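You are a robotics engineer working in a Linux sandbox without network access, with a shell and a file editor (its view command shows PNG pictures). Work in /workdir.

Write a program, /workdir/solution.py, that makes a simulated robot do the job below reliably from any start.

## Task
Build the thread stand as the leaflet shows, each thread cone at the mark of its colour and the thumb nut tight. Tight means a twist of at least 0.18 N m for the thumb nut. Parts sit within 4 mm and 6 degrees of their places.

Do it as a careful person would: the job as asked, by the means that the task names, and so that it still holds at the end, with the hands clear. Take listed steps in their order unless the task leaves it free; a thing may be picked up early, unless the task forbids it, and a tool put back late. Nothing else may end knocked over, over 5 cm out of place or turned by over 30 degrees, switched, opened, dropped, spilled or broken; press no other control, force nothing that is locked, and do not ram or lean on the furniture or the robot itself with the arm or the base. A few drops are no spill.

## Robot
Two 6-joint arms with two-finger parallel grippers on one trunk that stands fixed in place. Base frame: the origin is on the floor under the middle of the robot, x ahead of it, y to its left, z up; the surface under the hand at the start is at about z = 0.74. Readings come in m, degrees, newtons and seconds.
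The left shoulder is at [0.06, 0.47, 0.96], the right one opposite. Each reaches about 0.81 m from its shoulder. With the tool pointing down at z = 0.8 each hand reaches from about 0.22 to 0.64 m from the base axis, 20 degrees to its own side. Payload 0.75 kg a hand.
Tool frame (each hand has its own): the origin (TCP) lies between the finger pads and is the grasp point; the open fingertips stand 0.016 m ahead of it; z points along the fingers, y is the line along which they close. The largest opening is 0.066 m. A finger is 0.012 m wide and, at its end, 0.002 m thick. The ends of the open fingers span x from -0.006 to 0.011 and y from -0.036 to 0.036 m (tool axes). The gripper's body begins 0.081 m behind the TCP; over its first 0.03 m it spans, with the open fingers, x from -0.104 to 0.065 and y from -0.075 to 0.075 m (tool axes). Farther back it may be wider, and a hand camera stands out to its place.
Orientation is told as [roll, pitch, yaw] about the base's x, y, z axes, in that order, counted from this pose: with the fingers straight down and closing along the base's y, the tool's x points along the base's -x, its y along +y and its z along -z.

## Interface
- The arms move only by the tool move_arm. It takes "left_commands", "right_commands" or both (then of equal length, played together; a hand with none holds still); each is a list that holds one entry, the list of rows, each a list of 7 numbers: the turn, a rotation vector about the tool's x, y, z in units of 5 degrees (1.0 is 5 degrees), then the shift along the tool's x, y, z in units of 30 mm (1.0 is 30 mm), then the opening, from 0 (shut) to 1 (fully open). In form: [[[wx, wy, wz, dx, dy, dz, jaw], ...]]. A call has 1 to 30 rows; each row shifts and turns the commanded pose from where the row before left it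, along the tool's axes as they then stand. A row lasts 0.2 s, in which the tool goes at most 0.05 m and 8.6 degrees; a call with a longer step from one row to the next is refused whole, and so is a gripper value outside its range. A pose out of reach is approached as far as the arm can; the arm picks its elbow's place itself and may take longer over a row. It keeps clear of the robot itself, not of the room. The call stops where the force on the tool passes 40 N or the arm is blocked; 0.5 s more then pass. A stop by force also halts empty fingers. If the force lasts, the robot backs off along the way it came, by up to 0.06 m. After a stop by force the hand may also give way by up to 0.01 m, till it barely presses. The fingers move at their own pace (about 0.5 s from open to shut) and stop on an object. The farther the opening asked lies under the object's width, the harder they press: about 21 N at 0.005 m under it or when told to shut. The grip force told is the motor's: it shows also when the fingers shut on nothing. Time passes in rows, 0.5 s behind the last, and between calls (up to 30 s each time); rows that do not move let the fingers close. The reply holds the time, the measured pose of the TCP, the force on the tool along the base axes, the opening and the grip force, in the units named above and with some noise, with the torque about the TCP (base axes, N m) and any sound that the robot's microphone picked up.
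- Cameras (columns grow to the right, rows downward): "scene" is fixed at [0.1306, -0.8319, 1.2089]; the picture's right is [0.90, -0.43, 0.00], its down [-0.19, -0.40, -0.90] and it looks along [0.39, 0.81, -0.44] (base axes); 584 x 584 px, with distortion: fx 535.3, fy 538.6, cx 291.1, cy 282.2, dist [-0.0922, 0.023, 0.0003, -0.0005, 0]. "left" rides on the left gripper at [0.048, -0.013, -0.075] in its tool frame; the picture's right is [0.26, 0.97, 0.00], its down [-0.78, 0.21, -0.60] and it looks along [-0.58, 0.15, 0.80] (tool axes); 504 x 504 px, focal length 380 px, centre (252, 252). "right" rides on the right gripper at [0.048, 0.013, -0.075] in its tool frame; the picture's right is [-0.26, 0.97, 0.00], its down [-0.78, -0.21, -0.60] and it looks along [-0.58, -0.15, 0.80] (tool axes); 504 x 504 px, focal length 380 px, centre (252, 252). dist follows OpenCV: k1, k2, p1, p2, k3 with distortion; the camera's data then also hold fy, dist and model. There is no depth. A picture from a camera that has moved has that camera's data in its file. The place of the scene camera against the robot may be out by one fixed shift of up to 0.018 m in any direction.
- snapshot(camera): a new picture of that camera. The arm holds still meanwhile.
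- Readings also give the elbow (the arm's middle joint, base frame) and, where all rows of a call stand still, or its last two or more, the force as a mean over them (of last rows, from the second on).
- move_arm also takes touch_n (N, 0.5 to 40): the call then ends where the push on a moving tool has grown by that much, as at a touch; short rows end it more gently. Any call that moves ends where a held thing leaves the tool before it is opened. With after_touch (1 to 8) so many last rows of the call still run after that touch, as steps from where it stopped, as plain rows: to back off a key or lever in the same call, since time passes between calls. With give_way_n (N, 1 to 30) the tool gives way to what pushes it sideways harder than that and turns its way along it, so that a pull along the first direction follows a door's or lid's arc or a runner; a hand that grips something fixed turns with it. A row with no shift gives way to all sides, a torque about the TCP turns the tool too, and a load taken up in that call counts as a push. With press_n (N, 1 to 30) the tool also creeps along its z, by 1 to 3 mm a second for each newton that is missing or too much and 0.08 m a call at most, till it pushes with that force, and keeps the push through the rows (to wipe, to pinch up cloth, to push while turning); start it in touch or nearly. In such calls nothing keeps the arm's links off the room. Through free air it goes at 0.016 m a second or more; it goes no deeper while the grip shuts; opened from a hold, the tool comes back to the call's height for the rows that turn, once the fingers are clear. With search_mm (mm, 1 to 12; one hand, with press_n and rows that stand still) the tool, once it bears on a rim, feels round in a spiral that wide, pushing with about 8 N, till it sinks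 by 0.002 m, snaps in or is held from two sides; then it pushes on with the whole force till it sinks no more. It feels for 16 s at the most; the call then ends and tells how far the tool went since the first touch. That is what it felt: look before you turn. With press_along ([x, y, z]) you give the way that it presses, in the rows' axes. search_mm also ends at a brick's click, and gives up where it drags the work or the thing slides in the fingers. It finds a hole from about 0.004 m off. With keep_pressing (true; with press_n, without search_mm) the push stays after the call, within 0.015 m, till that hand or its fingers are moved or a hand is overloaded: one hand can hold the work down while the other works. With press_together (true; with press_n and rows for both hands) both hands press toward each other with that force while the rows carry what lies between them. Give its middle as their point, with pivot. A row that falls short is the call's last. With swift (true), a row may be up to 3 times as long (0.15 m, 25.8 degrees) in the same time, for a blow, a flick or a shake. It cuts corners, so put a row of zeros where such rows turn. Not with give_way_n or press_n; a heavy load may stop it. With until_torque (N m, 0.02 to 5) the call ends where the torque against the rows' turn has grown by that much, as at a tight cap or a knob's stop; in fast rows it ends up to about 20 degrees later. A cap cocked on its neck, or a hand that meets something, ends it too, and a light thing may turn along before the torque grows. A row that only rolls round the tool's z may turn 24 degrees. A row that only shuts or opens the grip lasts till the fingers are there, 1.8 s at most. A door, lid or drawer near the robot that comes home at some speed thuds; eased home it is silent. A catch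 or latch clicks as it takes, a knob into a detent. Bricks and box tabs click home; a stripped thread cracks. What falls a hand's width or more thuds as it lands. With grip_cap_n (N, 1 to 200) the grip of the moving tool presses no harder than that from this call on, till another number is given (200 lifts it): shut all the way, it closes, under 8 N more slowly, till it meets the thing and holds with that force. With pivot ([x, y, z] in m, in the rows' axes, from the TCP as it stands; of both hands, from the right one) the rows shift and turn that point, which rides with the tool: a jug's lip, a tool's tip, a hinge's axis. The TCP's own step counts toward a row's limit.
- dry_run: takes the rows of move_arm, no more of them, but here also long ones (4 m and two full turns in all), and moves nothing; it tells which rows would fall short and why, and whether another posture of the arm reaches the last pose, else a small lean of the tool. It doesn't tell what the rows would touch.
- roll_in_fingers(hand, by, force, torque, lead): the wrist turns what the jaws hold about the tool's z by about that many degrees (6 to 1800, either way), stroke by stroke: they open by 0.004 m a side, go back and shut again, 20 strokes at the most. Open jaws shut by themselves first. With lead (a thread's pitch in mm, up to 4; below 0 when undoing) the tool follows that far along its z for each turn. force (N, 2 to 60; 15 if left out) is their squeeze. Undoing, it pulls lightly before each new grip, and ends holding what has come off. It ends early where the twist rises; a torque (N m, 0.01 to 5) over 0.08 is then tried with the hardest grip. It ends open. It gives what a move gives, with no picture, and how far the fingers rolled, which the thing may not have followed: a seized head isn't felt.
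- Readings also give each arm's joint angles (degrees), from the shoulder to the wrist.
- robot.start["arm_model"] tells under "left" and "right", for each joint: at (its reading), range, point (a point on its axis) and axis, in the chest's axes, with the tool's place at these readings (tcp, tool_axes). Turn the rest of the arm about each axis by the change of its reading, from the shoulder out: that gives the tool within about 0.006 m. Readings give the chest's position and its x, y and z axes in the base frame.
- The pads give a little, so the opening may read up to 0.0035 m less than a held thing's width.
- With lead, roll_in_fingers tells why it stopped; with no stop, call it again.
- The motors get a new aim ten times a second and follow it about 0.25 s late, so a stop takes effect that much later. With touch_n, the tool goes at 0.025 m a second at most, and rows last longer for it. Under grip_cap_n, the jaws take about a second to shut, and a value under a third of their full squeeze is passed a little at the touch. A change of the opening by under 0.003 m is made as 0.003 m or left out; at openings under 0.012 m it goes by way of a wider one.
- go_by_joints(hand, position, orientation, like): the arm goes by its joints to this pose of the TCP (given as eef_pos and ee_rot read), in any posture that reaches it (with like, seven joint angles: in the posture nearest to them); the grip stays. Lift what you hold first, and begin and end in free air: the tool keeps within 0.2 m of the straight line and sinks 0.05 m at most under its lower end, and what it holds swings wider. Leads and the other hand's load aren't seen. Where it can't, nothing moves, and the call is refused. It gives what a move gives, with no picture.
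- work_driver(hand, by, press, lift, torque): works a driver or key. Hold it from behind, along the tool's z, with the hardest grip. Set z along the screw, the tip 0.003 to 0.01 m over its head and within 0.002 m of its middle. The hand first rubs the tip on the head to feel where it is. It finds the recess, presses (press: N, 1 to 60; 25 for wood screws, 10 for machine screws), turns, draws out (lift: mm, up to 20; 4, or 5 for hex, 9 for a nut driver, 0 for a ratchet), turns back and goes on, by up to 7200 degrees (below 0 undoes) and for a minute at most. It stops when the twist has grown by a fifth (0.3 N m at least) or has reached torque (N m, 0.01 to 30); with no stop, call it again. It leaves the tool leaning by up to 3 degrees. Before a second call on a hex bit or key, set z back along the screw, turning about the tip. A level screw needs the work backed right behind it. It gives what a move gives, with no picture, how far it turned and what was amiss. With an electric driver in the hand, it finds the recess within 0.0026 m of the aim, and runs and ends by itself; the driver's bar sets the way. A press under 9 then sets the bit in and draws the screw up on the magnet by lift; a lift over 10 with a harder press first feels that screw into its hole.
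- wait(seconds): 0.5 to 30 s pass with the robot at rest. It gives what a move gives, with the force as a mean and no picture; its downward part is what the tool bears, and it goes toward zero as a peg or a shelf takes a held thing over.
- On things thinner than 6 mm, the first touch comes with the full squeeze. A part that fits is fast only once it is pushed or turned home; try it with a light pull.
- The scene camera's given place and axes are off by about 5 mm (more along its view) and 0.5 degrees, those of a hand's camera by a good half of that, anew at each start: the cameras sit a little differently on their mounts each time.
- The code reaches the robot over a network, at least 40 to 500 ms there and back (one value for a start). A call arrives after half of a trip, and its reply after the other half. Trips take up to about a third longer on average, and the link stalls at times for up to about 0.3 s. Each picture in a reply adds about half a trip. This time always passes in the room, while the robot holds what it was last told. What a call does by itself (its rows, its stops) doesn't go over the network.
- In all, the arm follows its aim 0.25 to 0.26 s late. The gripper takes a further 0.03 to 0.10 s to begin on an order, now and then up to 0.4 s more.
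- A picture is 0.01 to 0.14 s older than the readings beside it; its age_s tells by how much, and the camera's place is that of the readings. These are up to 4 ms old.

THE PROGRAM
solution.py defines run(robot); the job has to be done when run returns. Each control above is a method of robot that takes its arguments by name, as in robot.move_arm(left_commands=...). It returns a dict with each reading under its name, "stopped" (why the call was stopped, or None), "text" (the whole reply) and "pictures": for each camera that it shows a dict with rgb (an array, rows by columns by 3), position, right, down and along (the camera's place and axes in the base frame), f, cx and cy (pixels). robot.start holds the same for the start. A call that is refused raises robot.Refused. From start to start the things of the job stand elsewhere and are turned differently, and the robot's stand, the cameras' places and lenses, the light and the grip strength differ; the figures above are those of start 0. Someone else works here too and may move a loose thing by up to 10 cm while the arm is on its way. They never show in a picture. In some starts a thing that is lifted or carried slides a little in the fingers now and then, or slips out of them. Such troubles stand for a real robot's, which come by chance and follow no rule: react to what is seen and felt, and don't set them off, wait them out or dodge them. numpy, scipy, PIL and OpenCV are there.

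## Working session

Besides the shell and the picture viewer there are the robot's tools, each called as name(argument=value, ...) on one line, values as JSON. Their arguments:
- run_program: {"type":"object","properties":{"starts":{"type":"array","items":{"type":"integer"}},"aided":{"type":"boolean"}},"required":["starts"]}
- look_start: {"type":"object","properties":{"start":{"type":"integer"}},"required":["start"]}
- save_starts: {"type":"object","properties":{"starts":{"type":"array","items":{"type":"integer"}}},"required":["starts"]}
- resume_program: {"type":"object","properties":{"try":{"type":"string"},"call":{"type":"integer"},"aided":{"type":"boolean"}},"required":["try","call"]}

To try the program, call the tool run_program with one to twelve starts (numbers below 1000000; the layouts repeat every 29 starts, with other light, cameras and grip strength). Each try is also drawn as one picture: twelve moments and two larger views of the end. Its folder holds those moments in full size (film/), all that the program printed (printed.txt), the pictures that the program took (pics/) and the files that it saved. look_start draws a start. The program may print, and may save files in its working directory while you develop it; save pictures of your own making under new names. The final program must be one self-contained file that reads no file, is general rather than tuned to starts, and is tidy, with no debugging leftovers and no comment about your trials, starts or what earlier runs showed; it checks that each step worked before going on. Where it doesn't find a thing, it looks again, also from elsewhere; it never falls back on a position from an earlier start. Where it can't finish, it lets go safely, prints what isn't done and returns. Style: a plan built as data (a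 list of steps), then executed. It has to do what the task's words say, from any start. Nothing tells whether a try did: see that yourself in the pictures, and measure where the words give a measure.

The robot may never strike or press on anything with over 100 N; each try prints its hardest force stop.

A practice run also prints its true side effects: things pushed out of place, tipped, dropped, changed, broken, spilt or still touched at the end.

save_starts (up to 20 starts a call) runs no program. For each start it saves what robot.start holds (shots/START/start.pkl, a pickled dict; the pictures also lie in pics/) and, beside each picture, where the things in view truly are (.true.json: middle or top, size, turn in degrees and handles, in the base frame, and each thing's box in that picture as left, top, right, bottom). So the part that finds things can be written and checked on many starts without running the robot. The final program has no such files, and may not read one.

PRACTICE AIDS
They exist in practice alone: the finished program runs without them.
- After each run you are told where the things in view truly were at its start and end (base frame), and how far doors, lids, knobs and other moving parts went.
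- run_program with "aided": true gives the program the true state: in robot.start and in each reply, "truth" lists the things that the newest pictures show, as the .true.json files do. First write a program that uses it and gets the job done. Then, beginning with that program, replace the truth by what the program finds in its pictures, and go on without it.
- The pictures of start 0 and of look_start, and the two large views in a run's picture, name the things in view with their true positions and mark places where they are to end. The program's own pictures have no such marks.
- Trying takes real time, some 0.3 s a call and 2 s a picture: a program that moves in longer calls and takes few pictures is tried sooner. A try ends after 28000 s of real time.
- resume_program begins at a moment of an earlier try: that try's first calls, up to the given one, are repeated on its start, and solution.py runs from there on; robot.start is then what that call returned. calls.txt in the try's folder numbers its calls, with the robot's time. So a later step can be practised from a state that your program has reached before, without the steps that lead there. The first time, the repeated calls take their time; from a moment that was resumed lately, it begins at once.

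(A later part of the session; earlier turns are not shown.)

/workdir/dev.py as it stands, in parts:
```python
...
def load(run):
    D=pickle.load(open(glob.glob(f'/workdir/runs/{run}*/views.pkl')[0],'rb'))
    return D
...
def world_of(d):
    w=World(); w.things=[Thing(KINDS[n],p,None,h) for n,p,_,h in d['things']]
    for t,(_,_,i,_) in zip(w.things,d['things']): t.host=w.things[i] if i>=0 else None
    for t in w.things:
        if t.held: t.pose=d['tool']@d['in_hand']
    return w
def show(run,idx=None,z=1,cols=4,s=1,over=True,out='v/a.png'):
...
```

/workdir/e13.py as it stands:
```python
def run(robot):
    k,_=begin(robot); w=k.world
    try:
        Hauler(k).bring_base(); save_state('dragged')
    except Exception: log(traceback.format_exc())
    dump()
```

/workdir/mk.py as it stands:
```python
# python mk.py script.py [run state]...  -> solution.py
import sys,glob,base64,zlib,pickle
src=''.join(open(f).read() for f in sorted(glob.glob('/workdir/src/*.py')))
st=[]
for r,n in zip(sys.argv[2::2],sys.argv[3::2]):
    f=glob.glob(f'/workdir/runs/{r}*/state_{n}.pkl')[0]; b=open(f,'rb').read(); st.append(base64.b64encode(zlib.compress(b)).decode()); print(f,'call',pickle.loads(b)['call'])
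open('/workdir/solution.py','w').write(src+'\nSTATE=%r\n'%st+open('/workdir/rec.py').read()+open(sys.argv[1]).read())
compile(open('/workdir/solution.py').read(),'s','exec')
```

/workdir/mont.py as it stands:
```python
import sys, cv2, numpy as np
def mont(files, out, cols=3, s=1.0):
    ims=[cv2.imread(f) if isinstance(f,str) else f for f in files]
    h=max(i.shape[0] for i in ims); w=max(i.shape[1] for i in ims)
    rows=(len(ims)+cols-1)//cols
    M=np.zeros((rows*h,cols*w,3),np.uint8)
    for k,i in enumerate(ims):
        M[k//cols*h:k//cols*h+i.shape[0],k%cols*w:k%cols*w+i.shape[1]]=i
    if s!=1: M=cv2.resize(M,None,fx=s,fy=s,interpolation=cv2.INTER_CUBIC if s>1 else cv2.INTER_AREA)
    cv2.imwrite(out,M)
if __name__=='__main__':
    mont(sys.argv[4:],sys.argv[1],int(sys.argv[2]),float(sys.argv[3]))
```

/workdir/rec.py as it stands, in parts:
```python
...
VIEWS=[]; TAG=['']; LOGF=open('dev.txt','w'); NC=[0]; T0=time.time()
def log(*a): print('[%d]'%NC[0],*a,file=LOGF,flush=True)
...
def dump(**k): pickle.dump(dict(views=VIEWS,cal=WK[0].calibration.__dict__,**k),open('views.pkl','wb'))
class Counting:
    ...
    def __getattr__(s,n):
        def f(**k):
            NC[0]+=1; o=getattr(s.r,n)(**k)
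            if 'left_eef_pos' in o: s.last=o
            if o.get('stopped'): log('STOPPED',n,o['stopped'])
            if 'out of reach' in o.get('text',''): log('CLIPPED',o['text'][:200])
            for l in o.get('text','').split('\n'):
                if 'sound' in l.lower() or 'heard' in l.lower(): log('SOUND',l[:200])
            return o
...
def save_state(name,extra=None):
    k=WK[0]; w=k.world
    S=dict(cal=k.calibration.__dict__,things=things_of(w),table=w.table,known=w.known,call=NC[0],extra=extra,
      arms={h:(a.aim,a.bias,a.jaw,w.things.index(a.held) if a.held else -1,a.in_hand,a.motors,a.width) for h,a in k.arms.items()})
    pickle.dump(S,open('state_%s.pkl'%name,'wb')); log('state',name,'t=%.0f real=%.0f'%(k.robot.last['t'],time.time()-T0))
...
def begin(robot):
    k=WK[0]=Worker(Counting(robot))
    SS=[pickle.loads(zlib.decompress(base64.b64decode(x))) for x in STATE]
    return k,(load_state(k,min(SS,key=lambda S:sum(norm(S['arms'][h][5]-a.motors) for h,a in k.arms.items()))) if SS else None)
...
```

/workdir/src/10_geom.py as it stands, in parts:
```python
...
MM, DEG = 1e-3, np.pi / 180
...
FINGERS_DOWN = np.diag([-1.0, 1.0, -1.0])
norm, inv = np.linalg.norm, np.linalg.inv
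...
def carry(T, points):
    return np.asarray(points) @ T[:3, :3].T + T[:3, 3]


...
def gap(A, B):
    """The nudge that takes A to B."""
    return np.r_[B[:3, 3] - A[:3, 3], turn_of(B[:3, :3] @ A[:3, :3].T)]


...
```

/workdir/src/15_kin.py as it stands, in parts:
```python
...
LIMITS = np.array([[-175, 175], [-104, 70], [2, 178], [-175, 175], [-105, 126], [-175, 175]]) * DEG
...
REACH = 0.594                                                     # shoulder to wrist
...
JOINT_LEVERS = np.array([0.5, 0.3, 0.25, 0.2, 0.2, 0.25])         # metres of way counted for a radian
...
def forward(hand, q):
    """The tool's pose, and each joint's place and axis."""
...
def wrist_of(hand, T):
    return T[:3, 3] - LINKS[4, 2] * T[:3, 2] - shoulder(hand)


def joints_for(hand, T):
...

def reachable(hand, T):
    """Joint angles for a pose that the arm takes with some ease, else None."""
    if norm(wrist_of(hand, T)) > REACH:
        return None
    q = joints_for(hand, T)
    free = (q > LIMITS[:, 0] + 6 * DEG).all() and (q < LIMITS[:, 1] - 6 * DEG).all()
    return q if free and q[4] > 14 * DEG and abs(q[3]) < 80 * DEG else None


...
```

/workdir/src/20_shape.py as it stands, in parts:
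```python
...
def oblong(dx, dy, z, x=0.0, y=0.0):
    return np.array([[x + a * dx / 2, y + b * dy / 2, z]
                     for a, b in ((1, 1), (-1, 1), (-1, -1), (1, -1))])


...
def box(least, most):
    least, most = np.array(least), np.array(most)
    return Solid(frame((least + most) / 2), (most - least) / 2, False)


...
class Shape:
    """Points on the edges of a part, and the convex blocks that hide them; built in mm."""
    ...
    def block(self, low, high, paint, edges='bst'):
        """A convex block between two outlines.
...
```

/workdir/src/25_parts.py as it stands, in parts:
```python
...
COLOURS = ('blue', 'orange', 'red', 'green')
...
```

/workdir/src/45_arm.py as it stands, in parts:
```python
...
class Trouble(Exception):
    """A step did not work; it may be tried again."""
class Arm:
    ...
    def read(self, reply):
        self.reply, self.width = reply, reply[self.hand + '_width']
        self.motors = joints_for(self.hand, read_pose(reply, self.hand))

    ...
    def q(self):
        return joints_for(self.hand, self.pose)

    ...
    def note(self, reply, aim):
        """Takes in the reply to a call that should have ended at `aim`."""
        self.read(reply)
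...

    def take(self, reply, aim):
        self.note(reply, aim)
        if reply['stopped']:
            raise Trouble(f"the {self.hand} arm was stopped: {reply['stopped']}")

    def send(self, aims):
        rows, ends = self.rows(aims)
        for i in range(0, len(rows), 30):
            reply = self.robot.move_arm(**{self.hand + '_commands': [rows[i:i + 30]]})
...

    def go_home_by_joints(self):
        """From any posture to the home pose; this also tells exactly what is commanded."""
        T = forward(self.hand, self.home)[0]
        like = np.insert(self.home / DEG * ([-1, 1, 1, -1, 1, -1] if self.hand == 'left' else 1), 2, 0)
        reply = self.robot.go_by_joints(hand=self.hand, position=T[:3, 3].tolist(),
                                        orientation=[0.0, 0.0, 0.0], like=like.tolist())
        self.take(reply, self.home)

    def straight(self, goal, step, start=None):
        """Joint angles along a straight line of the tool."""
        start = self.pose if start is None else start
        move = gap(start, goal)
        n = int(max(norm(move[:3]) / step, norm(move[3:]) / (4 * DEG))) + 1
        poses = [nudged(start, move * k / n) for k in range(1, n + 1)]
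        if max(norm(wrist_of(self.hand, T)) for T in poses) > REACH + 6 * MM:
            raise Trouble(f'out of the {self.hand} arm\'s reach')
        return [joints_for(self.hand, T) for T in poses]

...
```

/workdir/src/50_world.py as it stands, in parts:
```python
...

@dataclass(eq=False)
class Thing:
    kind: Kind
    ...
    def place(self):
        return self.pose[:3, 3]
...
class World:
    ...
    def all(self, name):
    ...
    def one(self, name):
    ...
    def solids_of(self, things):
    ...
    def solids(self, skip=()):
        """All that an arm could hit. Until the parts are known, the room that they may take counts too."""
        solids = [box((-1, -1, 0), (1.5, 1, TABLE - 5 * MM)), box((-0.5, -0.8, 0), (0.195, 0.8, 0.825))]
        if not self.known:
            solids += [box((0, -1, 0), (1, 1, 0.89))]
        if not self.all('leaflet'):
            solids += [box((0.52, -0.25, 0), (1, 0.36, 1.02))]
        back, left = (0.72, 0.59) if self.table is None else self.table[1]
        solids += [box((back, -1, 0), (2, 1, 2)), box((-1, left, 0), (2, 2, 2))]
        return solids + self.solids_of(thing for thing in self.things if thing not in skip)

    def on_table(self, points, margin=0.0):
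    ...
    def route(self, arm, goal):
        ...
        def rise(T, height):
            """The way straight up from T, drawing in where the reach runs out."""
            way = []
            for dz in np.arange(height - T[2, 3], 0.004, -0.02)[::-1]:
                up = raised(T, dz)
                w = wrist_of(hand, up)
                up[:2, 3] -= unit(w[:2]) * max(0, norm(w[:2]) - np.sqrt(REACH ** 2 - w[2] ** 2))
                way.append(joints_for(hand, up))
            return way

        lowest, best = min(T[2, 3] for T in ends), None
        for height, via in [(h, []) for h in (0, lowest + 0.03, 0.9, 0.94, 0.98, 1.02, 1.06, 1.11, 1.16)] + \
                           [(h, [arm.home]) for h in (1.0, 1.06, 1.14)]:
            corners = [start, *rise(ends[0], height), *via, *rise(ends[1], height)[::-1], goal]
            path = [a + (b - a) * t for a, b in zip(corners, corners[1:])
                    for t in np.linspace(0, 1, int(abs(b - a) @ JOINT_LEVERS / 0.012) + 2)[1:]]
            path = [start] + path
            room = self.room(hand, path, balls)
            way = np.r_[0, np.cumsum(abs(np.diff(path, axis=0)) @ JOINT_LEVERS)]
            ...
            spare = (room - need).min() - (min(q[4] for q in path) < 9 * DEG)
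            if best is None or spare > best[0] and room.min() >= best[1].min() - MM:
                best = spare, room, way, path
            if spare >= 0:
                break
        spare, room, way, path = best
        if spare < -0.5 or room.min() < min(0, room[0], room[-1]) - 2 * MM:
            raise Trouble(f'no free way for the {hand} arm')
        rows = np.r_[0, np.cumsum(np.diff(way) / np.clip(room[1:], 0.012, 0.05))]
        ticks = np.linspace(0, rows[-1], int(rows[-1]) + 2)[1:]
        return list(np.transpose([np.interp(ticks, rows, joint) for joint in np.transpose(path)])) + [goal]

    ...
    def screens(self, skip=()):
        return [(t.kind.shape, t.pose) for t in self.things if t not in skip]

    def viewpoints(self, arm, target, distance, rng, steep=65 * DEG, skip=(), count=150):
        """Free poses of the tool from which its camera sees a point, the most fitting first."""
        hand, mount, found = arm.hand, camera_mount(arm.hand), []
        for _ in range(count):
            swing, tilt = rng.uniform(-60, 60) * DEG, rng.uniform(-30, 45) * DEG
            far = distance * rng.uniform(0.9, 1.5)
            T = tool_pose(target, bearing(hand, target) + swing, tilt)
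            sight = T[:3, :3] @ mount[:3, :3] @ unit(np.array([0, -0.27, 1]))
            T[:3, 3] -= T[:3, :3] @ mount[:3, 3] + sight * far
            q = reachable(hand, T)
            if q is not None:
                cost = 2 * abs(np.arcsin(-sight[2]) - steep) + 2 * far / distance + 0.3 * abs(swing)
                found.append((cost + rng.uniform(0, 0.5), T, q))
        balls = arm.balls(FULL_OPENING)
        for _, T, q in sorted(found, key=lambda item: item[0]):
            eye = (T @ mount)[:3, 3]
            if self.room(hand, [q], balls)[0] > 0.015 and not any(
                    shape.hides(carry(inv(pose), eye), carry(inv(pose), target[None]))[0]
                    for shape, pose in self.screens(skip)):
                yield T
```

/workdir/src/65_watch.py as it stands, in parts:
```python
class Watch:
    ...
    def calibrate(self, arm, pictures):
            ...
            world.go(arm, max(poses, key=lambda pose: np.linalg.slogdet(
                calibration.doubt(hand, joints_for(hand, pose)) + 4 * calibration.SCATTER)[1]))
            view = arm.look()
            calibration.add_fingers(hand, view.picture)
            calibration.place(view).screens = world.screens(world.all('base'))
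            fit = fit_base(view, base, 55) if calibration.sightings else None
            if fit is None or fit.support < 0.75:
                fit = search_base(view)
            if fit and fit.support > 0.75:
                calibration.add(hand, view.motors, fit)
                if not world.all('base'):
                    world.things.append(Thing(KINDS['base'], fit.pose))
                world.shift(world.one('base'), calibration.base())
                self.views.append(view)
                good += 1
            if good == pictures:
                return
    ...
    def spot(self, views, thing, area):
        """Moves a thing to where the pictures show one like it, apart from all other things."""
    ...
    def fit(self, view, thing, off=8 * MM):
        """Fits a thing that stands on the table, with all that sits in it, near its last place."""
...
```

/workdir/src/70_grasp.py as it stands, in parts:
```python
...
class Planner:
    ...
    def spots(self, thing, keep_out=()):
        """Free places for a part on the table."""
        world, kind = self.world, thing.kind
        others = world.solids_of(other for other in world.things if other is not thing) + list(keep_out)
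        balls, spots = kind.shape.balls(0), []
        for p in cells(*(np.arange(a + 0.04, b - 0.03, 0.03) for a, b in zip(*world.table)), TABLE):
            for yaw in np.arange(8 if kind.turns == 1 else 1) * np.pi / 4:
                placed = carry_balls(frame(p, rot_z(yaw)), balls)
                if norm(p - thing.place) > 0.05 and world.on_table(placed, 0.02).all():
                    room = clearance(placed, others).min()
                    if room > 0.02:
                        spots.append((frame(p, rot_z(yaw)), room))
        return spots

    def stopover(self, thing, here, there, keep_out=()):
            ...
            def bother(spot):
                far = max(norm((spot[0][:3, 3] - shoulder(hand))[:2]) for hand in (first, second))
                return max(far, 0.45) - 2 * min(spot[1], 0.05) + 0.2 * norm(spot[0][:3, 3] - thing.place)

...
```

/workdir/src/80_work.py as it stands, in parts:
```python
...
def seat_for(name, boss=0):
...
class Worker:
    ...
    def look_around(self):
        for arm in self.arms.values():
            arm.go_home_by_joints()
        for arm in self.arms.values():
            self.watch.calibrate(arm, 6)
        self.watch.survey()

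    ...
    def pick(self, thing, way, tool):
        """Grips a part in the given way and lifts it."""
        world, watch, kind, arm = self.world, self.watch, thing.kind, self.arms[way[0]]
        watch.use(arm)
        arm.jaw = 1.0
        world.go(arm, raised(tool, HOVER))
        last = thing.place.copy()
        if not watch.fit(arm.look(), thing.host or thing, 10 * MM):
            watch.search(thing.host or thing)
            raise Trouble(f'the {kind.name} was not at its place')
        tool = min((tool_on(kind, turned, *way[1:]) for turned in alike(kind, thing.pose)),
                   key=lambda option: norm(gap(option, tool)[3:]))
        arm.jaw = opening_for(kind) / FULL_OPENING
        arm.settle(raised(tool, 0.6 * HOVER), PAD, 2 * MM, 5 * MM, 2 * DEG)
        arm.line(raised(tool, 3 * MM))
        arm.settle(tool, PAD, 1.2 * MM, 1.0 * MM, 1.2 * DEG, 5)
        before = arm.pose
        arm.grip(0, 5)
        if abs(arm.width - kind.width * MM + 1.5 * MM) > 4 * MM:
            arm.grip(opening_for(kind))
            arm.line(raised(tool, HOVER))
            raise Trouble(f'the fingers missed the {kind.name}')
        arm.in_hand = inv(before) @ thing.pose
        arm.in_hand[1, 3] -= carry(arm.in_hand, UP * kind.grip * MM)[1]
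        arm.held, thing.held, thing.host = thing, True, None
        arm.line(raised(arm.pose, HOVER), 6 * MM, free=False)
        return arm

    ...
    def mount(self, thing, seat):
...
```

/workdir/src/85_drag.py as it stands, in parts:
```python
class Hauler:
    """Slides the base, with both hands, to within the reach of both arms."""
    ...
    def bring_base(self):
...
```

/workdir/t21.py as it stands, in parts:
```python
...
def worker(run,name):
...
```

```bash
cd /workdir && python - <<'EOF'
s=open('src/50_world.py').read()
a=s.index("        lowest, best = min(T[2, 3]"); b=s.index("        rows = np.r_[0, np.cumsum(np.diff(way)")
s=s[:a]+'''        lowest, best = min(T[2, 3] for T in ends), (np.inf,)
        for height, via in [(h, []) for h in (0, lowest + 0.03, 0.9, 0.94, 0.98, 1.02, 1.06, 1.11, 1.16)] + \\
                           [(h, [arm.home]) for h in (0.94, 1.0, 1.06, 1.14)]:
            corners = [start, *rise(ends[0], height), *via, *rise(ends[1], height)[::-1], goal]
            path = [start] + [a + (b - a) * t for a, b in zip(corners, corners[1:])
                              for t in np.linspace(0, 1, int(abs(b - a) @ JOINT_LEVERS / 0.012) + 2)[1:]]
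            way = np.r_[0, np.cumsum(abs(np.diff(path, axis=0)) @ JOINT_LEVERS)]
            if way[-1] < best[0] and all(in_range(q, 4 * DEG) for q in corners[1:-1]):
                room = self.room(hand, path, balls)
                cost = np.diff(way) @ (1 + 300 * np.exp(-room[1:] / (4.5 * MM)))
                if cost < best[0] and room.min() > min(2 * MM, room[0] - 2 * MM, room[-1] - 2 * MM):
                    best = cost, room, way, path
        if best[0] == np.inf:
            raise Trouble(f'no free way for the {hand} arm')
        _, room, way, path = best
'''+s[b:]
s=s.replace('''                way.append(joints_for(hand, up))
            return way''','''                way.append(joints_for(hand, up))
                way[-1][4] = min(way[-1][4], LIMITS[4, 1] - 7 * DEG)
            return way''')
open('src/50_world.py','w').write(s)

s=open('src/15_kin.py').read()
s=s.replace('''def reachable(hand, T):''','''def in_range(q, margin):
    return (q > LIMITS[:, 0] + margin).all() and (q < LIMITS[:, 1] - margin).all() and q[4] > 2.3 * margin


def reachable(hand, T):''')
s=s.replace('''    free = (q > LIMITS[:, 0] + 6 * DEG).all() and (q < LIMITS[:, 1] - 6 * DEG).all()
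    return q if free and q[4] > 14 * DEG and abs(q[3]) < 80 * DEG else None''','''    return q if in_range(q, 6 * DEG) and abs(q[3]) < 80 * DEG else None''')
open('src/15_kin.py','w').write(s)

s=open('src/45_arm.py').read()
s=s.replace('''            raise Trouble(f"the {self.hand} arm was stopped: {reply['stopped']}")
''','''            raise Trouble(f"the {self.hand} arm was stopped: {reply['stopped']}")
        if 'out of reach' in reply['text']:
            self.go_by_joints(self.motors)
            raise Trouble(f'the {self.hand} arm was at the end of its reach')
''')
a=s.index("    def go_home_by_joints"); b=s.index("    def straight")
s=s[:a]+'''    def go_by_joints(self, motors):
        """From any posture to these motor angles; this also tells exactly what is commanded."""
        T = forward(self.hand, motors)[0]
        like = np.insert(motors / DEG * ([-1, 1, 1, -1, 1, -1] if self.hand == 'left' else 1), 2, 0)
        angles = Rotation.from_matrix(T[:3, :3] @ FINGERS_DOWN).as_euler('xyz', degrees=True)
        self.note(self.robot.go_by_joints(hand=self.hand, position=T[:3, 3].tolist(),
                                          orientation=angles.tolist(), like=like.tolist()), motors)

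'''+s[b:]
s=s.replace('''        if max(norm(wrist_of(self.hand, T)) for T in poses) > REACH + 6 * MM:
            raise Trouble(f'out of the {self.hand} arm\\'s reach')
        return [joints_for(self.hand, T) for T in poses]''','''        path = [joints_for(self.hand, T) for T in poses]
        if max(norm(wrist_of(self.hand, T)) for T in poses) > REACH + 6 * MM or not in_range(path[-1], 3 * DEG):
            raise Trouble(f'out of the {self.hand} arm\\'s reach')
        return path''')
open('src/45_arm.py','w').write(s)
s=open('src/80_work.py').read()
s=s.replace("arm.go_home_by_joints()","arm.go_by_joints(arm.home)").replace("        last = thing.place.copy()\n","")
open('src/80_work.py','w').write(s)

s=open('src/70_grasp.py').read()
s=s.replace('''        others = world.solids_of(other for other in world.things if other is not thing) + list(keep_out)
''','''        others = world.solids_of(other for other in world.things if other is not thing) + list(keep_out)
        others += world.walls(0.03)
''')
s=s.replace('''                return max(far, 0.45) - 2 * min(spot[1], 0.05) + 0.2 * norm(spot[0][:3, 3] - thing.place)''','''                move = gap(thing.pose, spot[0])
                return (max(far, 0.45) - 2 * min(spot[1], 0.05) + 0.2 * norm(move[:3])
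                        + 0.02 * norm(move[3:]) * (thing.kind.turns == 1))''')
open('src/70_grasp.py','w').write(s)
s=open('src/50_world.py').read()
s=s.replace('''        back, left = (0.72, 0.59) if self.table is None else self.table[1]
        solids += [box((back, -1, 0), (2, 1, 2)), box((-1, left, 0), (2, 2, 2))]
        return solids + self.solids_of(thing for thing in self.things if thing not in skip)
''','''        return solids + self.walls() + self.solids_of(thing for thing in self.things if thing not in skip)

    def walls(self, margin=0.0):
        back, left = (0.72, 0.59) if self.table is None else self.table[1]
        return [box((back - margin, -1, 0), (2, 1, 2)), box((-1, left - margin, 0), (2, 2, 2))]
''')
open('src/50_world.py','w').write(s)
s=open('rec.py').read()
s=s.replace("log('CLIPPED',o['text'][:200])","log('CLIPPED',[l for l in o['text'].split('\\n') if 'reach' in l])")
open('rec.py','w').write(s)
EOF
python t21.py; python t22.py | awk 'NR%4==1'
```

```text
16 [0.407 0.036] [0.29  0.036] {'left': array([ 10., -90.]), 'right': array([10., 90.])} 0.5698537826538086
8 [0.29  0.036] [ 0.29  -0.018] {'left': array([ 0., -0.]), 'right': array([ 0., -0.])} 0.5705506801605225
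 park plate [ 0.336 -0.178  0.74 ] right [0. 0.]
   to [ 0.508 -0.49 ] 0.0 4.161088228225708
 park guide arm [0.217 0.111 0.74 ] left [28.  0.]
   to [0.448 0.53 ] 135.0 10.336851835250854
22 [0.582 0.086] [0.414 0.086] {'left': array([ 10., -90.]), 'right': array([35., 75.])} 0.8326156139373779
28 [0.414 0.086] [ 0.414 -0.122] {'left': array([10., -0.]), 'right': array([ 0., -0.])} 0.8331799507141113
 park plate [ 0.434 -0.245  0.74 ] right [0. 0.]
   to [ 0.588 -0.438] 0.0 3.396381378173828
 park plate [ 0.41  -0.138  0.74 ] right [0. 0.]
   to [ 0.558 -0.288] 0.0 6.396878004074097
 park red cone [0.574 0.283 0.74 ] left [0. 0.]
   to [0.498 0.492] 0.0 8.959111452102661
 park guide arm [0.468 0.096 0.74 ] left [  0. 270.]
   to [0.378 0.492] 180.0 15.180447816848755
[-53.  27. 104. -30.  63. 128.] [-52.  26. 103. -32.  65. 129.] [0.22  0.108 0.843] 0.4204
[-53.  20. 101. -27.  73. 122.] [-52.  18. 100. -30.  75. 123.] [0.218 0.111 0.915] 0.4333
[-44.  17.  95. -19.  81.  76.] [-42.  16.  94. -21.  84.  77.] [0.291 0.164 0.944] 0.4536
[-34.  18.  93. -10.  83.  32.] [-33.  18.  92. -12.  86.  33.] [0.354 0.231 0.938] 0.4603
[-22.  20.  91.  -1.  86. -22.] [-21.  19.  90.  -2.  88. -20.] [0.411 0.329 0.935] 0.4682
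[-11.  21.  89.   8.  88. -71.] [-10.  21.  88.   7.  91. -70.] [0.44  0.429 0.938] 0.4753
[   0.   22.   87.   18.   90. -123.] [   2.   22.   86.   17.   93. -122.] [0.445 0.541 0.947] 0.4827
[   3.   31.   93.   21.   76. -141.] [   4.   31.   93.   20.   79. -140.] [0.439 0.567 0.846] 0.4590
```

```bash
cd /workdir && python mk.py e13.py 014_start0 survey 014_start20 survey
```

```text
/workdir/runs/014_start0/state_survey.pkl call 61
/workdir/runs/014_start20/state_survey.pkl call 61
```

resume_program(try="014_start0", call=61)

```text
start 0: the program ran to its end; ended at 409 s after 104 calls; force stops 0; side effects: none; picture: runs/018_start0/film.png
truly, at the start (base frame, m): thread stand base middle [0.404, 0.038, 0.768], turned -89.0 degrees; spool pin middle [0.5, -0.165, 0.796], turned -90.0 degrees; spool plate middle [0.313, -0.411, 0.744], turned 128.0 degrees; cone holder middle [0.342, 0.342, 0.759], turned -32.0 degrees; blue thread cone middle [0.432, 0.348, 0.795], turned -121.0 degrees; spool pin middle [0.5, -0.2, 0.796], turned -90.0 degrees; spool plate middle [0.336, -0.177, 0.744], turned -97.0 degrees; cone holder middle [0.276, 0.436, 0.759], turned -101.0 degrees; orange thread cone middle [0.668, 0.305, 0.795], turned 2.0 degrees; spool pin middle [0.5, -0.235, 0.796], turned -90.0 degrees; spool plate middle [0.328, -0.287, 0.744], turned 110.0 degrees; cone holder middle [0.501, 0.436, 0.759], turned 113.0 degrees; red thread cone middle [0.452, 0.25, 0.795], turned -112.0 degrees; spool pin middle [0.5, -0.27, 0.796], turned -90.0 degrees; spool plate middle [0.687, -0.333, 0.744], turned -16.0 degrees; cone holder middle [0.252, 0.374, 0.759], turned 54.0 degrees
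truly, at the end (base frame, m): thread stand base middle [0.288, -0.023, 0.768], turned -86.0 degrees; spool pin middle [0.5, -0.165, 0.796], turned -90.0 degrees; spool plate middle [0.313, -0.411, 0.744], turned 128.0 degrees; cone holder middle [0.342, 0.342, 0.759], turned -32.0 degrees; blue thread cone middle [0.432, 0.348, 0.795], turned -121.0 degrees; spool pin middle [0.5, -0.2, 0.796], turned -90.0 degrees; spool plate middle [0.514, -0.484, 0.744], turned -143.0 degrees; cone holder middle [0.276, 0.436, 0.759], turned -101.0 degrees; spool pin middle [0.5, -0.235, 0.796], turned -90.0 degrees; spool plate middle [0.328, -0.287, 0.744], turned 110.0 degrees; red thread cone middle [0.452, 0.25, 0.795], turned -112.0 degrees; spool pin middle [0.5, -0.27, 0.796], turned -90.0 degrees; spool plate middle [0.687, -0.333, 0.744], turned -16.0 degrees; cone holder middle [0.252, 0.374, 0.759], turned 54.0 degrees; green thread cone middle [0.6, 0.385, 0.795], turned -67.0 degrees; lower mast middle [0.5, -0.355, 0.813], turned -90.0 degrees
```

```bash
cd /workdir && d=$(ls -d runs/* | tail -1); echo $d; grep -c . $d/dev.txt; sed -n '/state cleared/,$p' $d/dev.txt | grep -v 'line short\|settle' | cut -c1-170
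```

```text
runs/018_start0
71
[96] state cleared t=244 real=66
[99]   fit base v6 True sup 0.95 n 834 [ 0.1  0.2  0.3 -0.   0.   0. ]
[105]   fit base v7 True sup 0.92 n 794 [-0.2 -0.3 -0.3  0.  -0.   0. ]
[113]   both [370.9 146.1 773.3  24.3  16.3   2.8   0.5] [369.2 -74.6 773.7  24.   17.8   2.1   0.7]
[114]   both [347.2 146.1 773.4  24.3  15.3   2.9   0.6] [344.6 -73.8 773.8  24.3  17.2   3.2  -0.2]
[115]   both [322.9 145.7 773.7  24.3  16.9   3.4   0.5] [321.  -73.3 773.8  24.3  15.6  -0.8  -0.1]
[116]   both [300.4 145.1 773.7  24.3  15.6  -3.4  -3. ] [298.6 -73.3 773.8  24.3  13.9  -0.7   0.1]
[117]   both [276.3 144.8 773.7  24.3  14.5  -0.9   0.1] [275.2 -73.  774.2  24.   13.    0.9   0.4]
[118]   both [275.7 144.9 773.6  24.   11.6   4.2   8.7] [274.3 -72.5 774.   24.   13.3  -2.3   3.5]
[119]   both [275.5 144.9 773.6  24.    7.6   9.    2.7] [274.3 -72.5 774.   24.    8.9  -9.8   4.3]
[120]   both [275.6 143.8 773.6  24.   -0.1  -0.7   1.7] [274.5 -73.  773.8  24.   -2.6  -4.1   0.2]
[127]   fit base v8 True sup 0.94 n 820 [ 0.2 -0.2  0.1  0.   0.   0.2]
[131]   fit base v9 True sup 0.92 n 287 [ 0.   0.2 -0.1  0.  -0.1 -0.1]
[137]   fit base v10 True sup 0.94 n 288 [-0.4  0.   0.2 -0.   0.1  0.1]
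[142]   both [275.8 122.7 768.1  24.   -2.6  20.5   4.8] [279.1 -99.4 773.1  24.   -0.4  19.2  -2.4]
[143]   both [272.9  94.  768.3  24.   -6.2  20.2   4.4] [ 285.6 -128.1  772.6   24.    -0.7   13.4   -0.2]
[144]   both [272.9  85.7 768.8  24.   -4.3  15.8   2.4] [ 286.6 -136.1  772.6   24.     1.8   13.9   -0.5]
[145]   both [272.9  85.7 769.3  24.   -6.3  12.3  -8.4] [ 286.6 -136.   772.7   24.     1.8    7.3   -0.2]
[146]   both [273.1  85.6 769.4  24.   -0.2  -0.2  -6.6] [ 286.6 -135.9  772.7   24.     2.1    6.1    1.5]
[147]   both [273.2  85.8 769.3  24.    2.2  -2.3   1.7] [ 286.6 -135.8  772.8   24.    -2.3   -4.4    0.3]
[154]   fit base v11 True sup 0.94 n 288 [ 0.1 -0.1  0.3 -0.  -0.1  0. ]
[165] Traceback (most recent call last):
  File "solution.py", line 1840, in run
    Hauler(k).bring_base(); save_state('dragged')
    ~~~~~~~~~~~~~~~~~~~~^^
  File "solution.py", line 1749, in bring_base
    self.watch.calibrate(arm, 3)
    ~~~~~~~~~~~~~~~~~~~~^^^^^^^^
  File "solution.py", line 1235, in calibrate
    raise Trouble(f'the {hand} camera does not find the base')
<run_path>.Trouble: the right camera does not find the base
```

```bash
cd /workdir && python - <<'EOF'
from dev import *
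D=load('018_start0'); print(len(D['views']),[(d['hand'],d['call']) for d in D['views'][11:]])
from t21 import *
k=worker('018_start0','cleared'); w=k.world; w.things=world_of(D['views'][-1]).things; base=w.one('base').pose
rng=np.random.default_rng(0)
for h,arm in k.arms.items():
    for y in (-.06,0,.06):
        print(h,y,len(list(w.viewpoints(arm,carry(base,[-.02,y,.02]),.26,rng,60*DEG,w.all('base')))),len(list(w.viewpoints(arm,carry(base,[-.02,y,.02]),.2,rng,60*DEG,w.all('base')))))
show('018_start0',range(12,len(D['views'])),cols=4,s=.7)
EOF
```

```text
15 [('right', 154), ('left', 157), ('left', 160), ('left', 163)]
left -0.06 101 72
left 0 106 83
left 0.06 119 126
right -0.06 136 125
right 0 123 109
right 0.06 111 90
```

View /workdir/v/a.png

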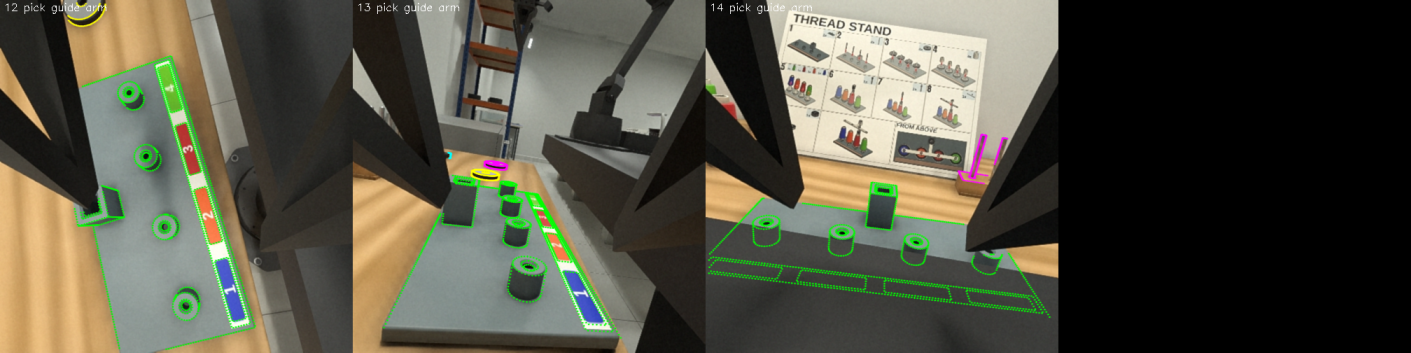

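```bash
cd /workdir && python - <<'EOF'
from dev import *
D=load('018_start0'); c=D['cal']; print(c['x'][34:],[(s[0],s[-1]) for s in c['sightings']][-5:]); print(D['views'][-1]['pose'][:3,3],D['views'][-2]['pose'][:3,3])
for d in D['views'][11:]: print(d['things'][0][1][:3,3])
EOF
head -30 runs/018_start0/dev.txt | grep -v "line short" | cut -c1-150
```

```text
[ 0.407  0.036  0.008  0.291 -0.024  0.058  0.59   0.038 -0.004] [('right', 34), ('right', 34), ('left', 37), ('left', 37), ('left', 40)]
[ 0.059 -0.024  0.926] [0.304 0.251 0.868]
[ 0.29  -0.024  0.74 ]
[ 0.29  -0.025  0.74 ]
[ 0.29  -0.024  0.74 ]
[ 0.291 -0.024  0.74 ]
[61] pick plate right tilt 0 side 0 [ 336.4 -178.5  740.1] q [ 46.5  31.6 107.7   0.   40.8   1.4]
[63]   fit plate v0 True sup 0.91 n 186 [-0.7 -0.4  0.2 -0.   0.   0.3]
[64]   settle 1 calls miss 1.2 [ 1.   0.7 -1.1 -0.3  0.2  0.1]
[67]   settle 2 calls miss 0.3 [ 0.3 -0.2  0.5  0.1 -0.2  0. ]
[69]   width 54.5 in hand [ 1.9 -0.  16.8]
[71]   held v1 True sup 0.91 n 162 [ 0.1 -0.1 -0.5  0.1  0.2 -0.1] sd [0.1 0.1 0.2 0.3 0.3 0.8]
[72]   settle 1 calls miss 1.3 [ 1.1  0.6 -1.7  0.3 -0.3 -0. ]
[77]   fit plate v2 True sup 1.00 n 205 [ 0.6 -0.2 -0.3 -0.1  0.2 -0.3]
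[77] pick guide arm left tilt 28 side 0 [216.9 111.1 740. ] q [-53.2  34.7 104.5 -31.9  56.1 132.7]
[81]   fit guide arm v3 True sup 0.80 n 61 [ 0.2 -0.1  0.2 -0.   0.   0.1]
[82]   settle 1 calls miss 2.0 [ 1.3 -1.5 -1.2 -0.2  0.3  0.1]
[84]   settle 1 calls miss 1.1 [-0.1  1.  -0.3  0.3  0.2 -0.1]
[86]   width 23.0 in hand [12.3 -0.1 27.2]
[90]   held v4 True sup 0.73 n 66 [-0.6 -0.1  0.3 -0.1 -0.5 -0.2] sd [0.2 0.1 0.3 0.5 0.5 0.3]
[91]   settle 1 calls miss 2.1 [ 1.7 -1.1 -1.7 -0.3  0.1  0.5]
[96]   fit guide arm v5 True sup 0.82 n 69 [ 0.7 -0.5  0.6 -0.4  0.2  0.1]
[96] state cleared t=244 real=66
[99]   fit base v6 True sup 0.95 n 834 [ 0.1  0.2  0.3 -0.   0.   0. ]
[100]   settle 1 calls miss 1.6 [1.6 0.2 0.4 0.1 0.  0.2]
[102]   settle 1 calls miss 0.9 [-0.9  0.1  0.  -0.1  0.  -0.1]
[105]   fit base v7 True sup 0.92 n 794 [-0.2 -0.3 -0.3  0.  -0.   0. ]
```

```bash
cd /workdir && python - <<'EOF'
s=open('src/50_world.py').read()
s=s.replace('''@dataclass(eq=False)
class Thing:''','''TRUNK = Shape(100).block(oblong(700, 1600, 0, -155), oblong(700, 1600, 825, -155), 'any')


@dataclass(eq=False)
class Thing:''')
s=s.replace("box((-0.5, -0.8, 0), (0.195, 0.8, 0.825))]","*TRUNK.solids]")
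s=s.replace("        return [(t.kind.shape, t.pose) for t in self.things if t not in skip]","        return [(TRUNK, np.eye(4))] + [(t.kind.shape, t.pose) for t in self.things if t not in skip]")
s=s.replace("            if q is not None:\n                cost = 2 * abs(np.arcsin","            if q is not None and T[0, 3] > 0.23:\n                cost = 2 * abs(np.arcsin")
open('src/50_world.py','w').write(s)
s=open('src/65_watch.py').read()
s=s.replace("if fit and fit.support > 0.75:","if fit and fit.support > 0.75 and fit.count > 150:")
open('src/65_watch.py','w').write(s)
EOF
cat > e14.py <<'EOF'
def check(k,thing):
    v=VIEWS[-1]
def run(robot):
    k,done=begin(robot); w=k.world
    try:
        if done is None: Hauler(k).bring_base(); done=0; save_state('m0',0)
        steps=[(n,b) for n in ('pin','plate','holder') for b in range(4)]+[(c+' cone',b) for b,c in enumerate(COLOURS)]+[(n,0) for n in ('lower mast','upper mast','guide arm')]
        for i,(n,b) in list(enumerate(steps))[done:STOP]:
            t=[t for t in w.all(n) if t.host is not k.base][0]
            k.mount(t,seat_for(n,b)); save_state('m%d'%(i+1),i+1)
    except Exception: log(traceback.format_exc())
    dump()
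STOP=8
EOF
python mk.py e14.py 018_start0 cleared
```

```text
/workdir/runs/018_start0/state_cleared.pkl call 96
```

resume_program(try="018_start0", call=96)

```text
start 0: the program ran to its end; ended at 720 s after 256 calls; force stops 0; side effects: none; picture: runs/019_start0/film.png
truly, at the start (base frame, m): thread stand base middle [0.404, 0.038, 0.768], turned -89.0 degrees; spool pin middle [0.5, -0.165, 0.796], turned -90.0 degrees; spool plate middle [0.313, -0.411, 0.744], turned 128.0 degrees; cone holder middle [0.342, 0.342, 0.759], turned -32.0 degrees; blue thread cone middle [0.432, 0.348, 0.795], turned -121.0 degrees; spool pin middle [0.5, -0.2, 0.796], turned -90.0 degrees; spool plate middle [0.336, -0.177, 0.744], turned -97.0 degrees; cone holder middle [0.276, 0.436, 0.759], turned -101.0 degrees; orange thread cone middle [0.668, 0.305, 0.795], turned 2.0 degrees; spool pin middle [0.5, -0.235, 0.796], turned -90.0 degrees; spool plate middle [0.328, -0.287, 0.744], turned 110.0 degrees; cone holder middle [0.501, 0.436, 0.759], turned 113.0 degrees; red thread cone middle [0.452, 0.25, 0.795], turned -112.0 degrees; spool pin middle [0.5, -0.27, 0.796], turned -90.0 degrees; spool plate middle [0.687, -0.333, 0.744], turned -16.0 degrees; cone holder middle [0.252, 0.374, 0.759], turned 54.0 degrees
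truly, at the end (base frame, m): thread stand base middle [0.289, -0.023, 0.768], turned -86.0 degrees; spool pin middle [0.269, 0.087, 0.802], turned -87.0 degrees; spool plate middle [0.28, -0.06, 0.776], turned 177.0 degrees; cone holder middle [0.342, 0.342, 0.759], turned -32.0 degrees; blue thread cone middle [0.432, 0.348, 0.795], turned -121.0 degrees; spool pin middle [0.275, 0.014, 0.802], turned -93.0 degrees; spool plate middle [0.275, 0.014, 0.776], turned -50.0 degrees; cone holder middle [0.276, 0.436, 0.759], turned -101.0 degrees; spool pin middle [0.28, -0.06, 0.802], turned -26.0 degrees; spool plate middle [0.285, -0.134, 0.776], turned 141.0 degrees; red thread cone middle [0.452, 0.25, 0.795], turned -112.0 degrees; spool pin middle [0.285, -0.134, 0.802], turned -96.0 degrees; spool plate middle [0.269, 0.088, 0.776], turned 17.0 degrees; cone holder middle [0.252, 0.374, 0.759], turned 54.0 degrees; green thread cone middle [0.6, 0.385, 0.795], turned -67.0 degrees; lower mast middle [0.499, -0.356, 0.813], turned -90.0 degrees
```

```bash
cd /workdir && d=$(ls -d runs/* | tail -1); echo $d; grep -c . $d/dev.txt; sed -n '/state m0/,$p' $d/dev.txt | cut -c1-150 | sed 's/  */ /g' | head -150
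```

```text
runs/019_start0
169
[167] state m0 t=398 real=125
[167] pick pin right tilt 10 side 0 [ 499.3 -169.9 745.1] q [ 32.7 38. 77. 5.3 56.6 -29.1]
[169] fit rack v12 True sup 0.79 n 102 [-0.6 0.3 0.1 0.1 -0.3 -0.6]
[170] settle 1 calls miss 1.2 [-0.7 0.9 -1. 0.6 -0.5 0.3]
[171] line short [-0.6 0.9 -2.1 0.4 -0. 0.1] F [0.5 0.8 3.4]
[172] settle 1 calls miss 1.1 [-0.8 0.8 0.2 0.1 0.2 -0.1]
[174] line short [ 1.4 -0.1 6. 0.3 -0.8 -0.3] F [ 0.4 -0.2 -4.7]
[174] width 6.7 in hand [16.1 0.4 89.6]
[176] held v13 True sup 0.81 n 44 [-1. -0.7 -0.2 0.4 -0.4 -0.1] sd [0.3 0.2 1. 0.3 0.5 1. ]
[176] fit base v13 True sup 0.95 n 190 [-0.2 -0.1 -0. 0.1 0. -0.1]
[181] settle 5 calls miss 0.4 [-0.4 -0.1 1. -0.2 -0.2 0.1]
[182] line short [-0.2 -0.4 -1.5 -0.3 -0. -0.2] F [0.1 1.7 2.7]
[183] line short [-0.2 -0.5 -0.5 -0.3 -0. -0.1] F [1.1 0.4 3.4]
[185] press 8 short [ 0.4 0.3 0.2 0.1 -0.2 -0.1] after [ 0.3 0.4 0.1 0.2 -0.3 -0.1]
[187] line short [ 0. 0.5 5.8 0.6 -0.2 -0.3] F [-0.5 1.5 -4.1]
[189] state m1 t=432 real=145
[189] pick pin right tilt 0 side 0 [ 498.9 -204.6 745.4] q [ 31.3 40. 72.6 -0.1 67.5 -27.3]
[191] fit rack v15 True sup 0.83 n 157 [ 1. 0.1 -0.4 0. 0.1 0.6]
[192] settle 1 calls miss 1.1 [-0.7 -0.8 -4.6 -0. 0.1 -0. ]
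[193] line short [-0.3 -0.9 -4. 0. 0.1 -0. ] F [0.5 0.3 3.2]
[195] settle 2 calls miss 0.4 [ 0.4 -0.1 0.6 0.1 -0.1 -0. ]
[197] line short [ 1.4 0.9 6.4 0.3 -0.7 0.1] F [ 1.2 0.5 -5.9]
[197] width 6.7 in hand [ 1.6 -0.1 90.4]
[199] held v16 True sup 0.80 n 29 [-0.8 -0.4 -0.7 0.2 -0.3 0. ] sd [0.4 0.3 1.3 0.2 0.4 1. ]
[199] fit base v16 True sup 0.92 n 479 [ 0.1 0.3 0.2 0. -0.1 0.1]
[202] settle 3 calls miss 0.9 [-0.6 -0.2 -0.9 -0.3 0.1 -0.2]
[203] line short [-0.2 -1.5 -0.4 -0.1 0.1 0.1] F [0.3 0. 3. ]
[204] line short [-0.3 -1.2 -0.3 -0.3 0.2 -0. ] F [-0.6 1.9 2. ]
[206] press 8 short [ 0.9 0.5 0.8 0.2 -0.1 0.1] after [ 0.7 0.5 0.3 0.3 -0.2 0.1]
[208] line short [ 0.8 -0.4 5.8 0.4 -0.4 0.1] F [ 0.9 1.4 -4.9]
[210] state m2 t=463 real=162
[210] pick pin right tilt 0 side 0 [ 498.8 -239.5 745.1] q [27.6 36.8 78.6 -0. 64.8 28.4]
[212] fit rack v18 True sup 0.71 n 328 [-0.3 0.1 0.2 0.1 0.1 0.2]
[214] settle 2 calls miss 1.8 [-1.3 -1.3 -1.9 0.1 -0.1 0. ]
[215] line short [ 0.1 -0.9 -2.3 -0.1 0.2 -0. ] F [0.6 0.9 3.7]
[216] settle 1 calls miss 0.5 [-0.4 0.2 -0.9 -0.1 0.2 -0. ]
[218] line short [ 1. 0.4 6.8 0.3 -0.7 -0. ] F [-0.1 -0.9 -4.9]
[218] width 6.7 in hand [ 2.8 -0.2 91.9]
[220] held v19 True sup 0.72 n 27 [-0.9 0.6 -0.1 -0.3 -0.5 0. ] sd [0.6 0.3 1.3 0.3 0.5 1. ]
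[220] fit base v19 True sup 0.91 n 426 [ 0. -0.2 0.1 -0.1 0. -0. ]
[221] settle 1 calls miss 0.5 [ 0.5 0.6 0.3 -0.2 0.1 0.1]
[222] line short [ 0.6 0.3 0.1 -0. -0. 0.1] F [0.3 0. 3. ]
[223] line short [ 0.5 0.6 0.9 -0.1 -0.1 0.1] F [-0.5 0.5 2.5]
[225] press 8 short [ 0.2 -0.1 1.1 0.2 -0.2 0.1] after [ 0.2 0.1 1.1 0.3 -0.3 0.1]
[227] line short [-0.1 0.3 4.9 0.6 -0.4 -0.1] F [ 0.2 1.3 -4.2]
[229] state m3 t=492 real=178
[229] pick pin right tilt 0 side 0 [ 498. -274.4 745.3] q [ 24.2 33.9 83.8 0.2 62.5 -50.3]
[231] fit rack v21 True sup 0.83 n 236 [ 0.2 -0.4 -0.3 -0.3 -0.2 0. ]
[232] settle 1 calls miss 0.8 [-0.7 0.4 -1.3 0.1 -0.6 0.1]
[233] line short [ 0.1 -0. -1. 0.1 0. -0.1] F [ 1.7 -0.1 2.2]
[234] settle 1 calls miss 0.1 [ 0.1 -0.1 0.2 0.1 0.1 -0.1]
[236] line short [ 1.5 0.7 5.4 0.3 -0.7 -0. ] F [ 2.3 0.6 -4.7]
[236] width 6.7 in hand [ 2. 0.2 90.8]
[238] held v22 True sup 0.82 n 29 [-0.9 -0.7 -0.1 0.5 -0.5 0. ] sd [0.4 0.3 1.3 0.3 0.4 1. ]
[238] fit base v22 True sup 0.86 n 392 [-0.1 -0. 0.1 0. 0. 0. ]
[242] settle 4 calls miss 0.9 [ 0.2 1.1 0.3 -0.2 0.4 0. ]
[243] line short [ 1.3 0.8 1.8 -0. -0.2 -0.1] F [-0.5 -1.2 2.4]
[244] line short [ 0.6 -0.6 0.9 -0.2 -0.1 -0. ] F [0.1 0. 4. ]
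[246] press 8 short [ 0.5 -0.4 0.5 -0.1 -0.1 0.2] after [ 0.4 -0.8 1. -0.3 -0. 0.2]
[248] line short [ 0.1 0.2 2.9 0.1 -0.2 -0. ] F [ 1.3 0.7 -4.8]
[250] state m4 t=523 real=195
[250] pick plate right tilt 28 side 0 [ 684.9 -339.7 739.8] q [11.2 55.3 63.8 3.1 33. -5.8]
[253] fit plate v24 True sup 0.99 n 149 [-0.2 -0. 0.2 -0. 0. 1.8]
[254] settle 1 calls miss 1.8 [-0.6 -1.7 -3.6 -0.1 -0. 0.3]
[255] line short [ 0. -1.1 -1.3 0.2 -0.1 0.1] F [0. 1.4 3.2]
[256] settle 1 calls miss 0.3 [ 0.2 -0.2 1. 0. 0. -0.1]
[258] line short [ 1.2 0.3 7.4 0.1 -0.5 0.1] F [ 2.8 0.9 -5.4]
[258] width 55.0 in hand [ 6.8 0. 17.4]
[262] held v25 True sup 0.74 n 128 [ 0.4 -0. -1.2 0.1 0.1 -0.1] sd [0.1 0.1 0.2 0.4 0.2 0.7]
[263] settle 1 calls miss 2.0 [-0.8 1.8 -0.7 -0.2 0.3 -0. ]
[264] line short [-1.1 0.6 -2.5 -0.2 0.1 0.1] F [ -7.8 -11.5 6.2]
[266] line short [ 1.2 1.8 7.1 0.6 -0.4 0.3] F [ 1.5 2.4 -6.1]
[268] fit plate v26 True sup 0.98 n 190 [ 1. 0.3 -0.7 -0.2 0.2 -0.6]
[268] pick plate left tilt 0 side 0 [450.1 49.8 740.3] q [-47.1 61. 47.7 0. 71.4 -1.4]
[271] fit plate v27 True sup 0.99 n 204 [ 0.2 0.4 -0.1 -0. 0. -0.6]
[272] settle 1 calls miss 0.8 [-0.2 -0.8 -0.9 -0. 0.2 -0.2]
[273] line short [-1.7 2.1 -2.4 0.7 0.4 0.1] F [-2.9 2.2 2.1]
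[278] settle 5 calls miss 0.9 [ 0.5 -0.7 1.2 -0.2 -0.3 0. ]
[280] line short [ 0.6 0.2 1.6 -0. -0.3 -0.1] F [ 7. -7.7 -5.1]
[280] width 53.5 in hand [ 1.1 0. 16.1]
[282] held v28 True sup 0.94 n 161 [-0.4 -0.2 0.2 -0.1 0.1 -0.1] sd [0.1 0.1 0.2 0.3 0.3 0.8]
[282] fit base v28 True sup 0.93 n 416 [ 0.2 0.3 -0.1 -0.1 0. -0.1]
[285] settle 3 calls miss 0.4 [ 0.4 0.2 -0.4 0.1 -0. 0.2]
[286] line short [-0.1 0.8 -0.5 0.2 0. 0.1] F [ 0.1 -0.1 3.1]
[287] line short [ 1. -0.2 -1.2 0.4 -0.1 -0.2] F [ 0. -0.5 3.1]
[289] press 4 short [-0. -0.4 -0.5 0.2 0.2 0.1] after [ 0.3 -0.2 -0.4 0.2 0.1 0.1]
[291] line short [ 0. -0.5 4.3 -0.1 -0.1 -0. ] F [ 0.2 -1.2 -5.3]
[293] state m5 t=610 real=246
[293] pick plate right tilt 0 side 0 [ 509.8 -489.3 740.3] q [-2.4 37.9 94.6 -0. 47.5 -2. ]
[296] fit plate v30 True sup 0.99 n 206 [ 0.2 0. -0.1 0. -0. 1.1]
[297] settle 1 calls miss 1.7 [ 0.9 -1.4 -2.6 0. 0. 0.1]
[298] line short [0. 1. 0.2 0.1 0.1 0.1] F [-4.8 1. 3.7]
[299] settle 1 calls miss 1.1 [-0.9 0.7 0.3 0.1 0. -0.2]
[301] line short [ 0.6 0.4 4.8 0.1 -0.9 -0.1] F [ 0. 1. -6.4]
[301] width 54.8 in hand [ 2.9 0. 17. ]
[303] held v31 True sup 0.97 n 168 [ 0.7 -0.1 -0.5 0.4 0.2 -0. ] sd [0.1 0.1 0.2 0.3 0.3 0.8]
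[303] fit base v31 True sup 0.97 n 259 [-0.2 -0. 0.1 0. -0. -0. ]
[306] settle 3 calls miss 0.8 [ 0.4 0.8 0.2 -0.1 0. -0. ]
[307] line short [-0.9 -1.4 -0.8 -0.3 0.2 0. ] F [0.7 0.4 2.7]
[308] line short [ 0.2 -1. -1. -0.4 -0. 0.1] F [0.3 0.5 4.8]
[310] press 4 short [ 0.1 -1.1 -0.8 -0.2 -0.2 0.1] after [-0. -1. -0.9 -0.2 -0.4 0.1]
[312] line short [ 0.3 0.7 4.2 0.3 -0.4 0.1] F [-0.1 1.2 -3.6]
[314] state m6 t=650 real=270
[314] pick plate right tilt 0 side 0 [ 310.3 -412.8 739.9] q [ 12.9 15.8 140.7 0. 23.5 -2. ]
[317] fit plate v33 True sup 0.99 n 204 [-0.4 0.4 0.4 -0. 0. -0.4]
[318] settle 1 calls miss 0.3 [-0.3 0.2 -3.9 -0.3 0.2 0.1]
[319] line short [-0.7 0.1 0.6 -0.2 -0.1 0. ] F [ 2.1 -0.4 3.9]
[320] settle 1 calls miss 0.3 [-0.2 0.2 0.3 -0.1 -0.2 -0.1]
[322] line short [-1.4 -0.1 0.9 0.3 0.1 -0.2] F [ 0.5 0. -6.5]
[322] width 54.5 in hand [ 2.1 -0. 16.9]
[324] held v34 True sup 1.00 n 175 [ 0.7 -0. -0.6 -0. 0.1 0.1] sd [0.1 0.1 0.2 0.3 0.3 0.8]
[324] fit base v34 True sup 0.85 n 272 [-0. -0.5 0.4 0. 0.1 0.1]
[325] settle 1 calls miss 0.8 [ 0.8 0.3 -1.3 -0.1 0.2 -0. ]
[326] line short [-0.2 -1.2 -0.1 -0.1 0.2 0. ] F [-0.4 1.6 2.4]
[327] line short [ 0. -1.1 -0.4 0.1 0.2 -0. ] F [0.7 2.7 7.8]
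[329] press 4 short [ 0. -1.1 -0.5 -0.3 0.3 -0.1] after [-0.1 -1.1 -0.6 -0.3 0.3 -0. ]
[331] line short [-1.7 -0.3 3.2 0.4 0.1 -0.1] F [ 0.5 0.5 -5.6]
[333] state m7 t=687 real=294
[333] pick plate right tilt 0 side 0 [ 327. -289.5 739.8] q [ 34. 22.5 126.5 -0. 31. 4. ]
[335] fit plate v36 True sup 1.00 n 210 [-0.4 0.4 0.4 0. 0. 1. ]
[336] settle 1 calls miss 0.2 [ 0.1 0.2 -2.6 0.1 -0.2 0.2]
[337] line short [-0.5 -0. 0.4 0.2 -0.2 -0. ] F [ 1.6 -0.2 2.6]
[338] settle 1 calls miss 0.1 [ 0. 0.1 0.2 0.2 -0.2 -0. ]
[340] line short [ 0.8 -0.5 0.8 -0.2 -0.1 -0.1] F [-0.9 -0.1 -5.4]
[340] width 53.5 in hand [ 1.9 0. 17.2]
[342] held v37 True sup 0.98 n 167 [-0.2 0.1 -1.5 0. 0.2 0. ] sd [0.1 0.1 0.2 0.3 0.3 0.8]
[342] fit base v37 True sup 0.81 n 366 [-0. 0.2 -0.6 0. -0.1 0. ]
[344] settle 2 calls miss 0.8 [ 0.2 -0.6 0.8 -0.5 0.3 -0.2]
[345] line short [ 0.8 0.7 0.3 0.1 -0.1 0.3] F [ 1. -0.7 2.9]
[346] line short [ 0.4 -0.6 -0.8 0.1 -0.2 -0.2] F [0. 0. 5.3]
[348] press 4 short [ 0.3 -0.6 -0.8 -0.1 -0.1 -0.1] after [ 0.6 -0.2 -0.8 0. -0.1 -0.1]
[350] line short [ 0.5 0.1 0.8 0.1 -0.4 -0.1] F [-0.3 0.7 -4.8]
[352] state m8 t=720 real=319
```

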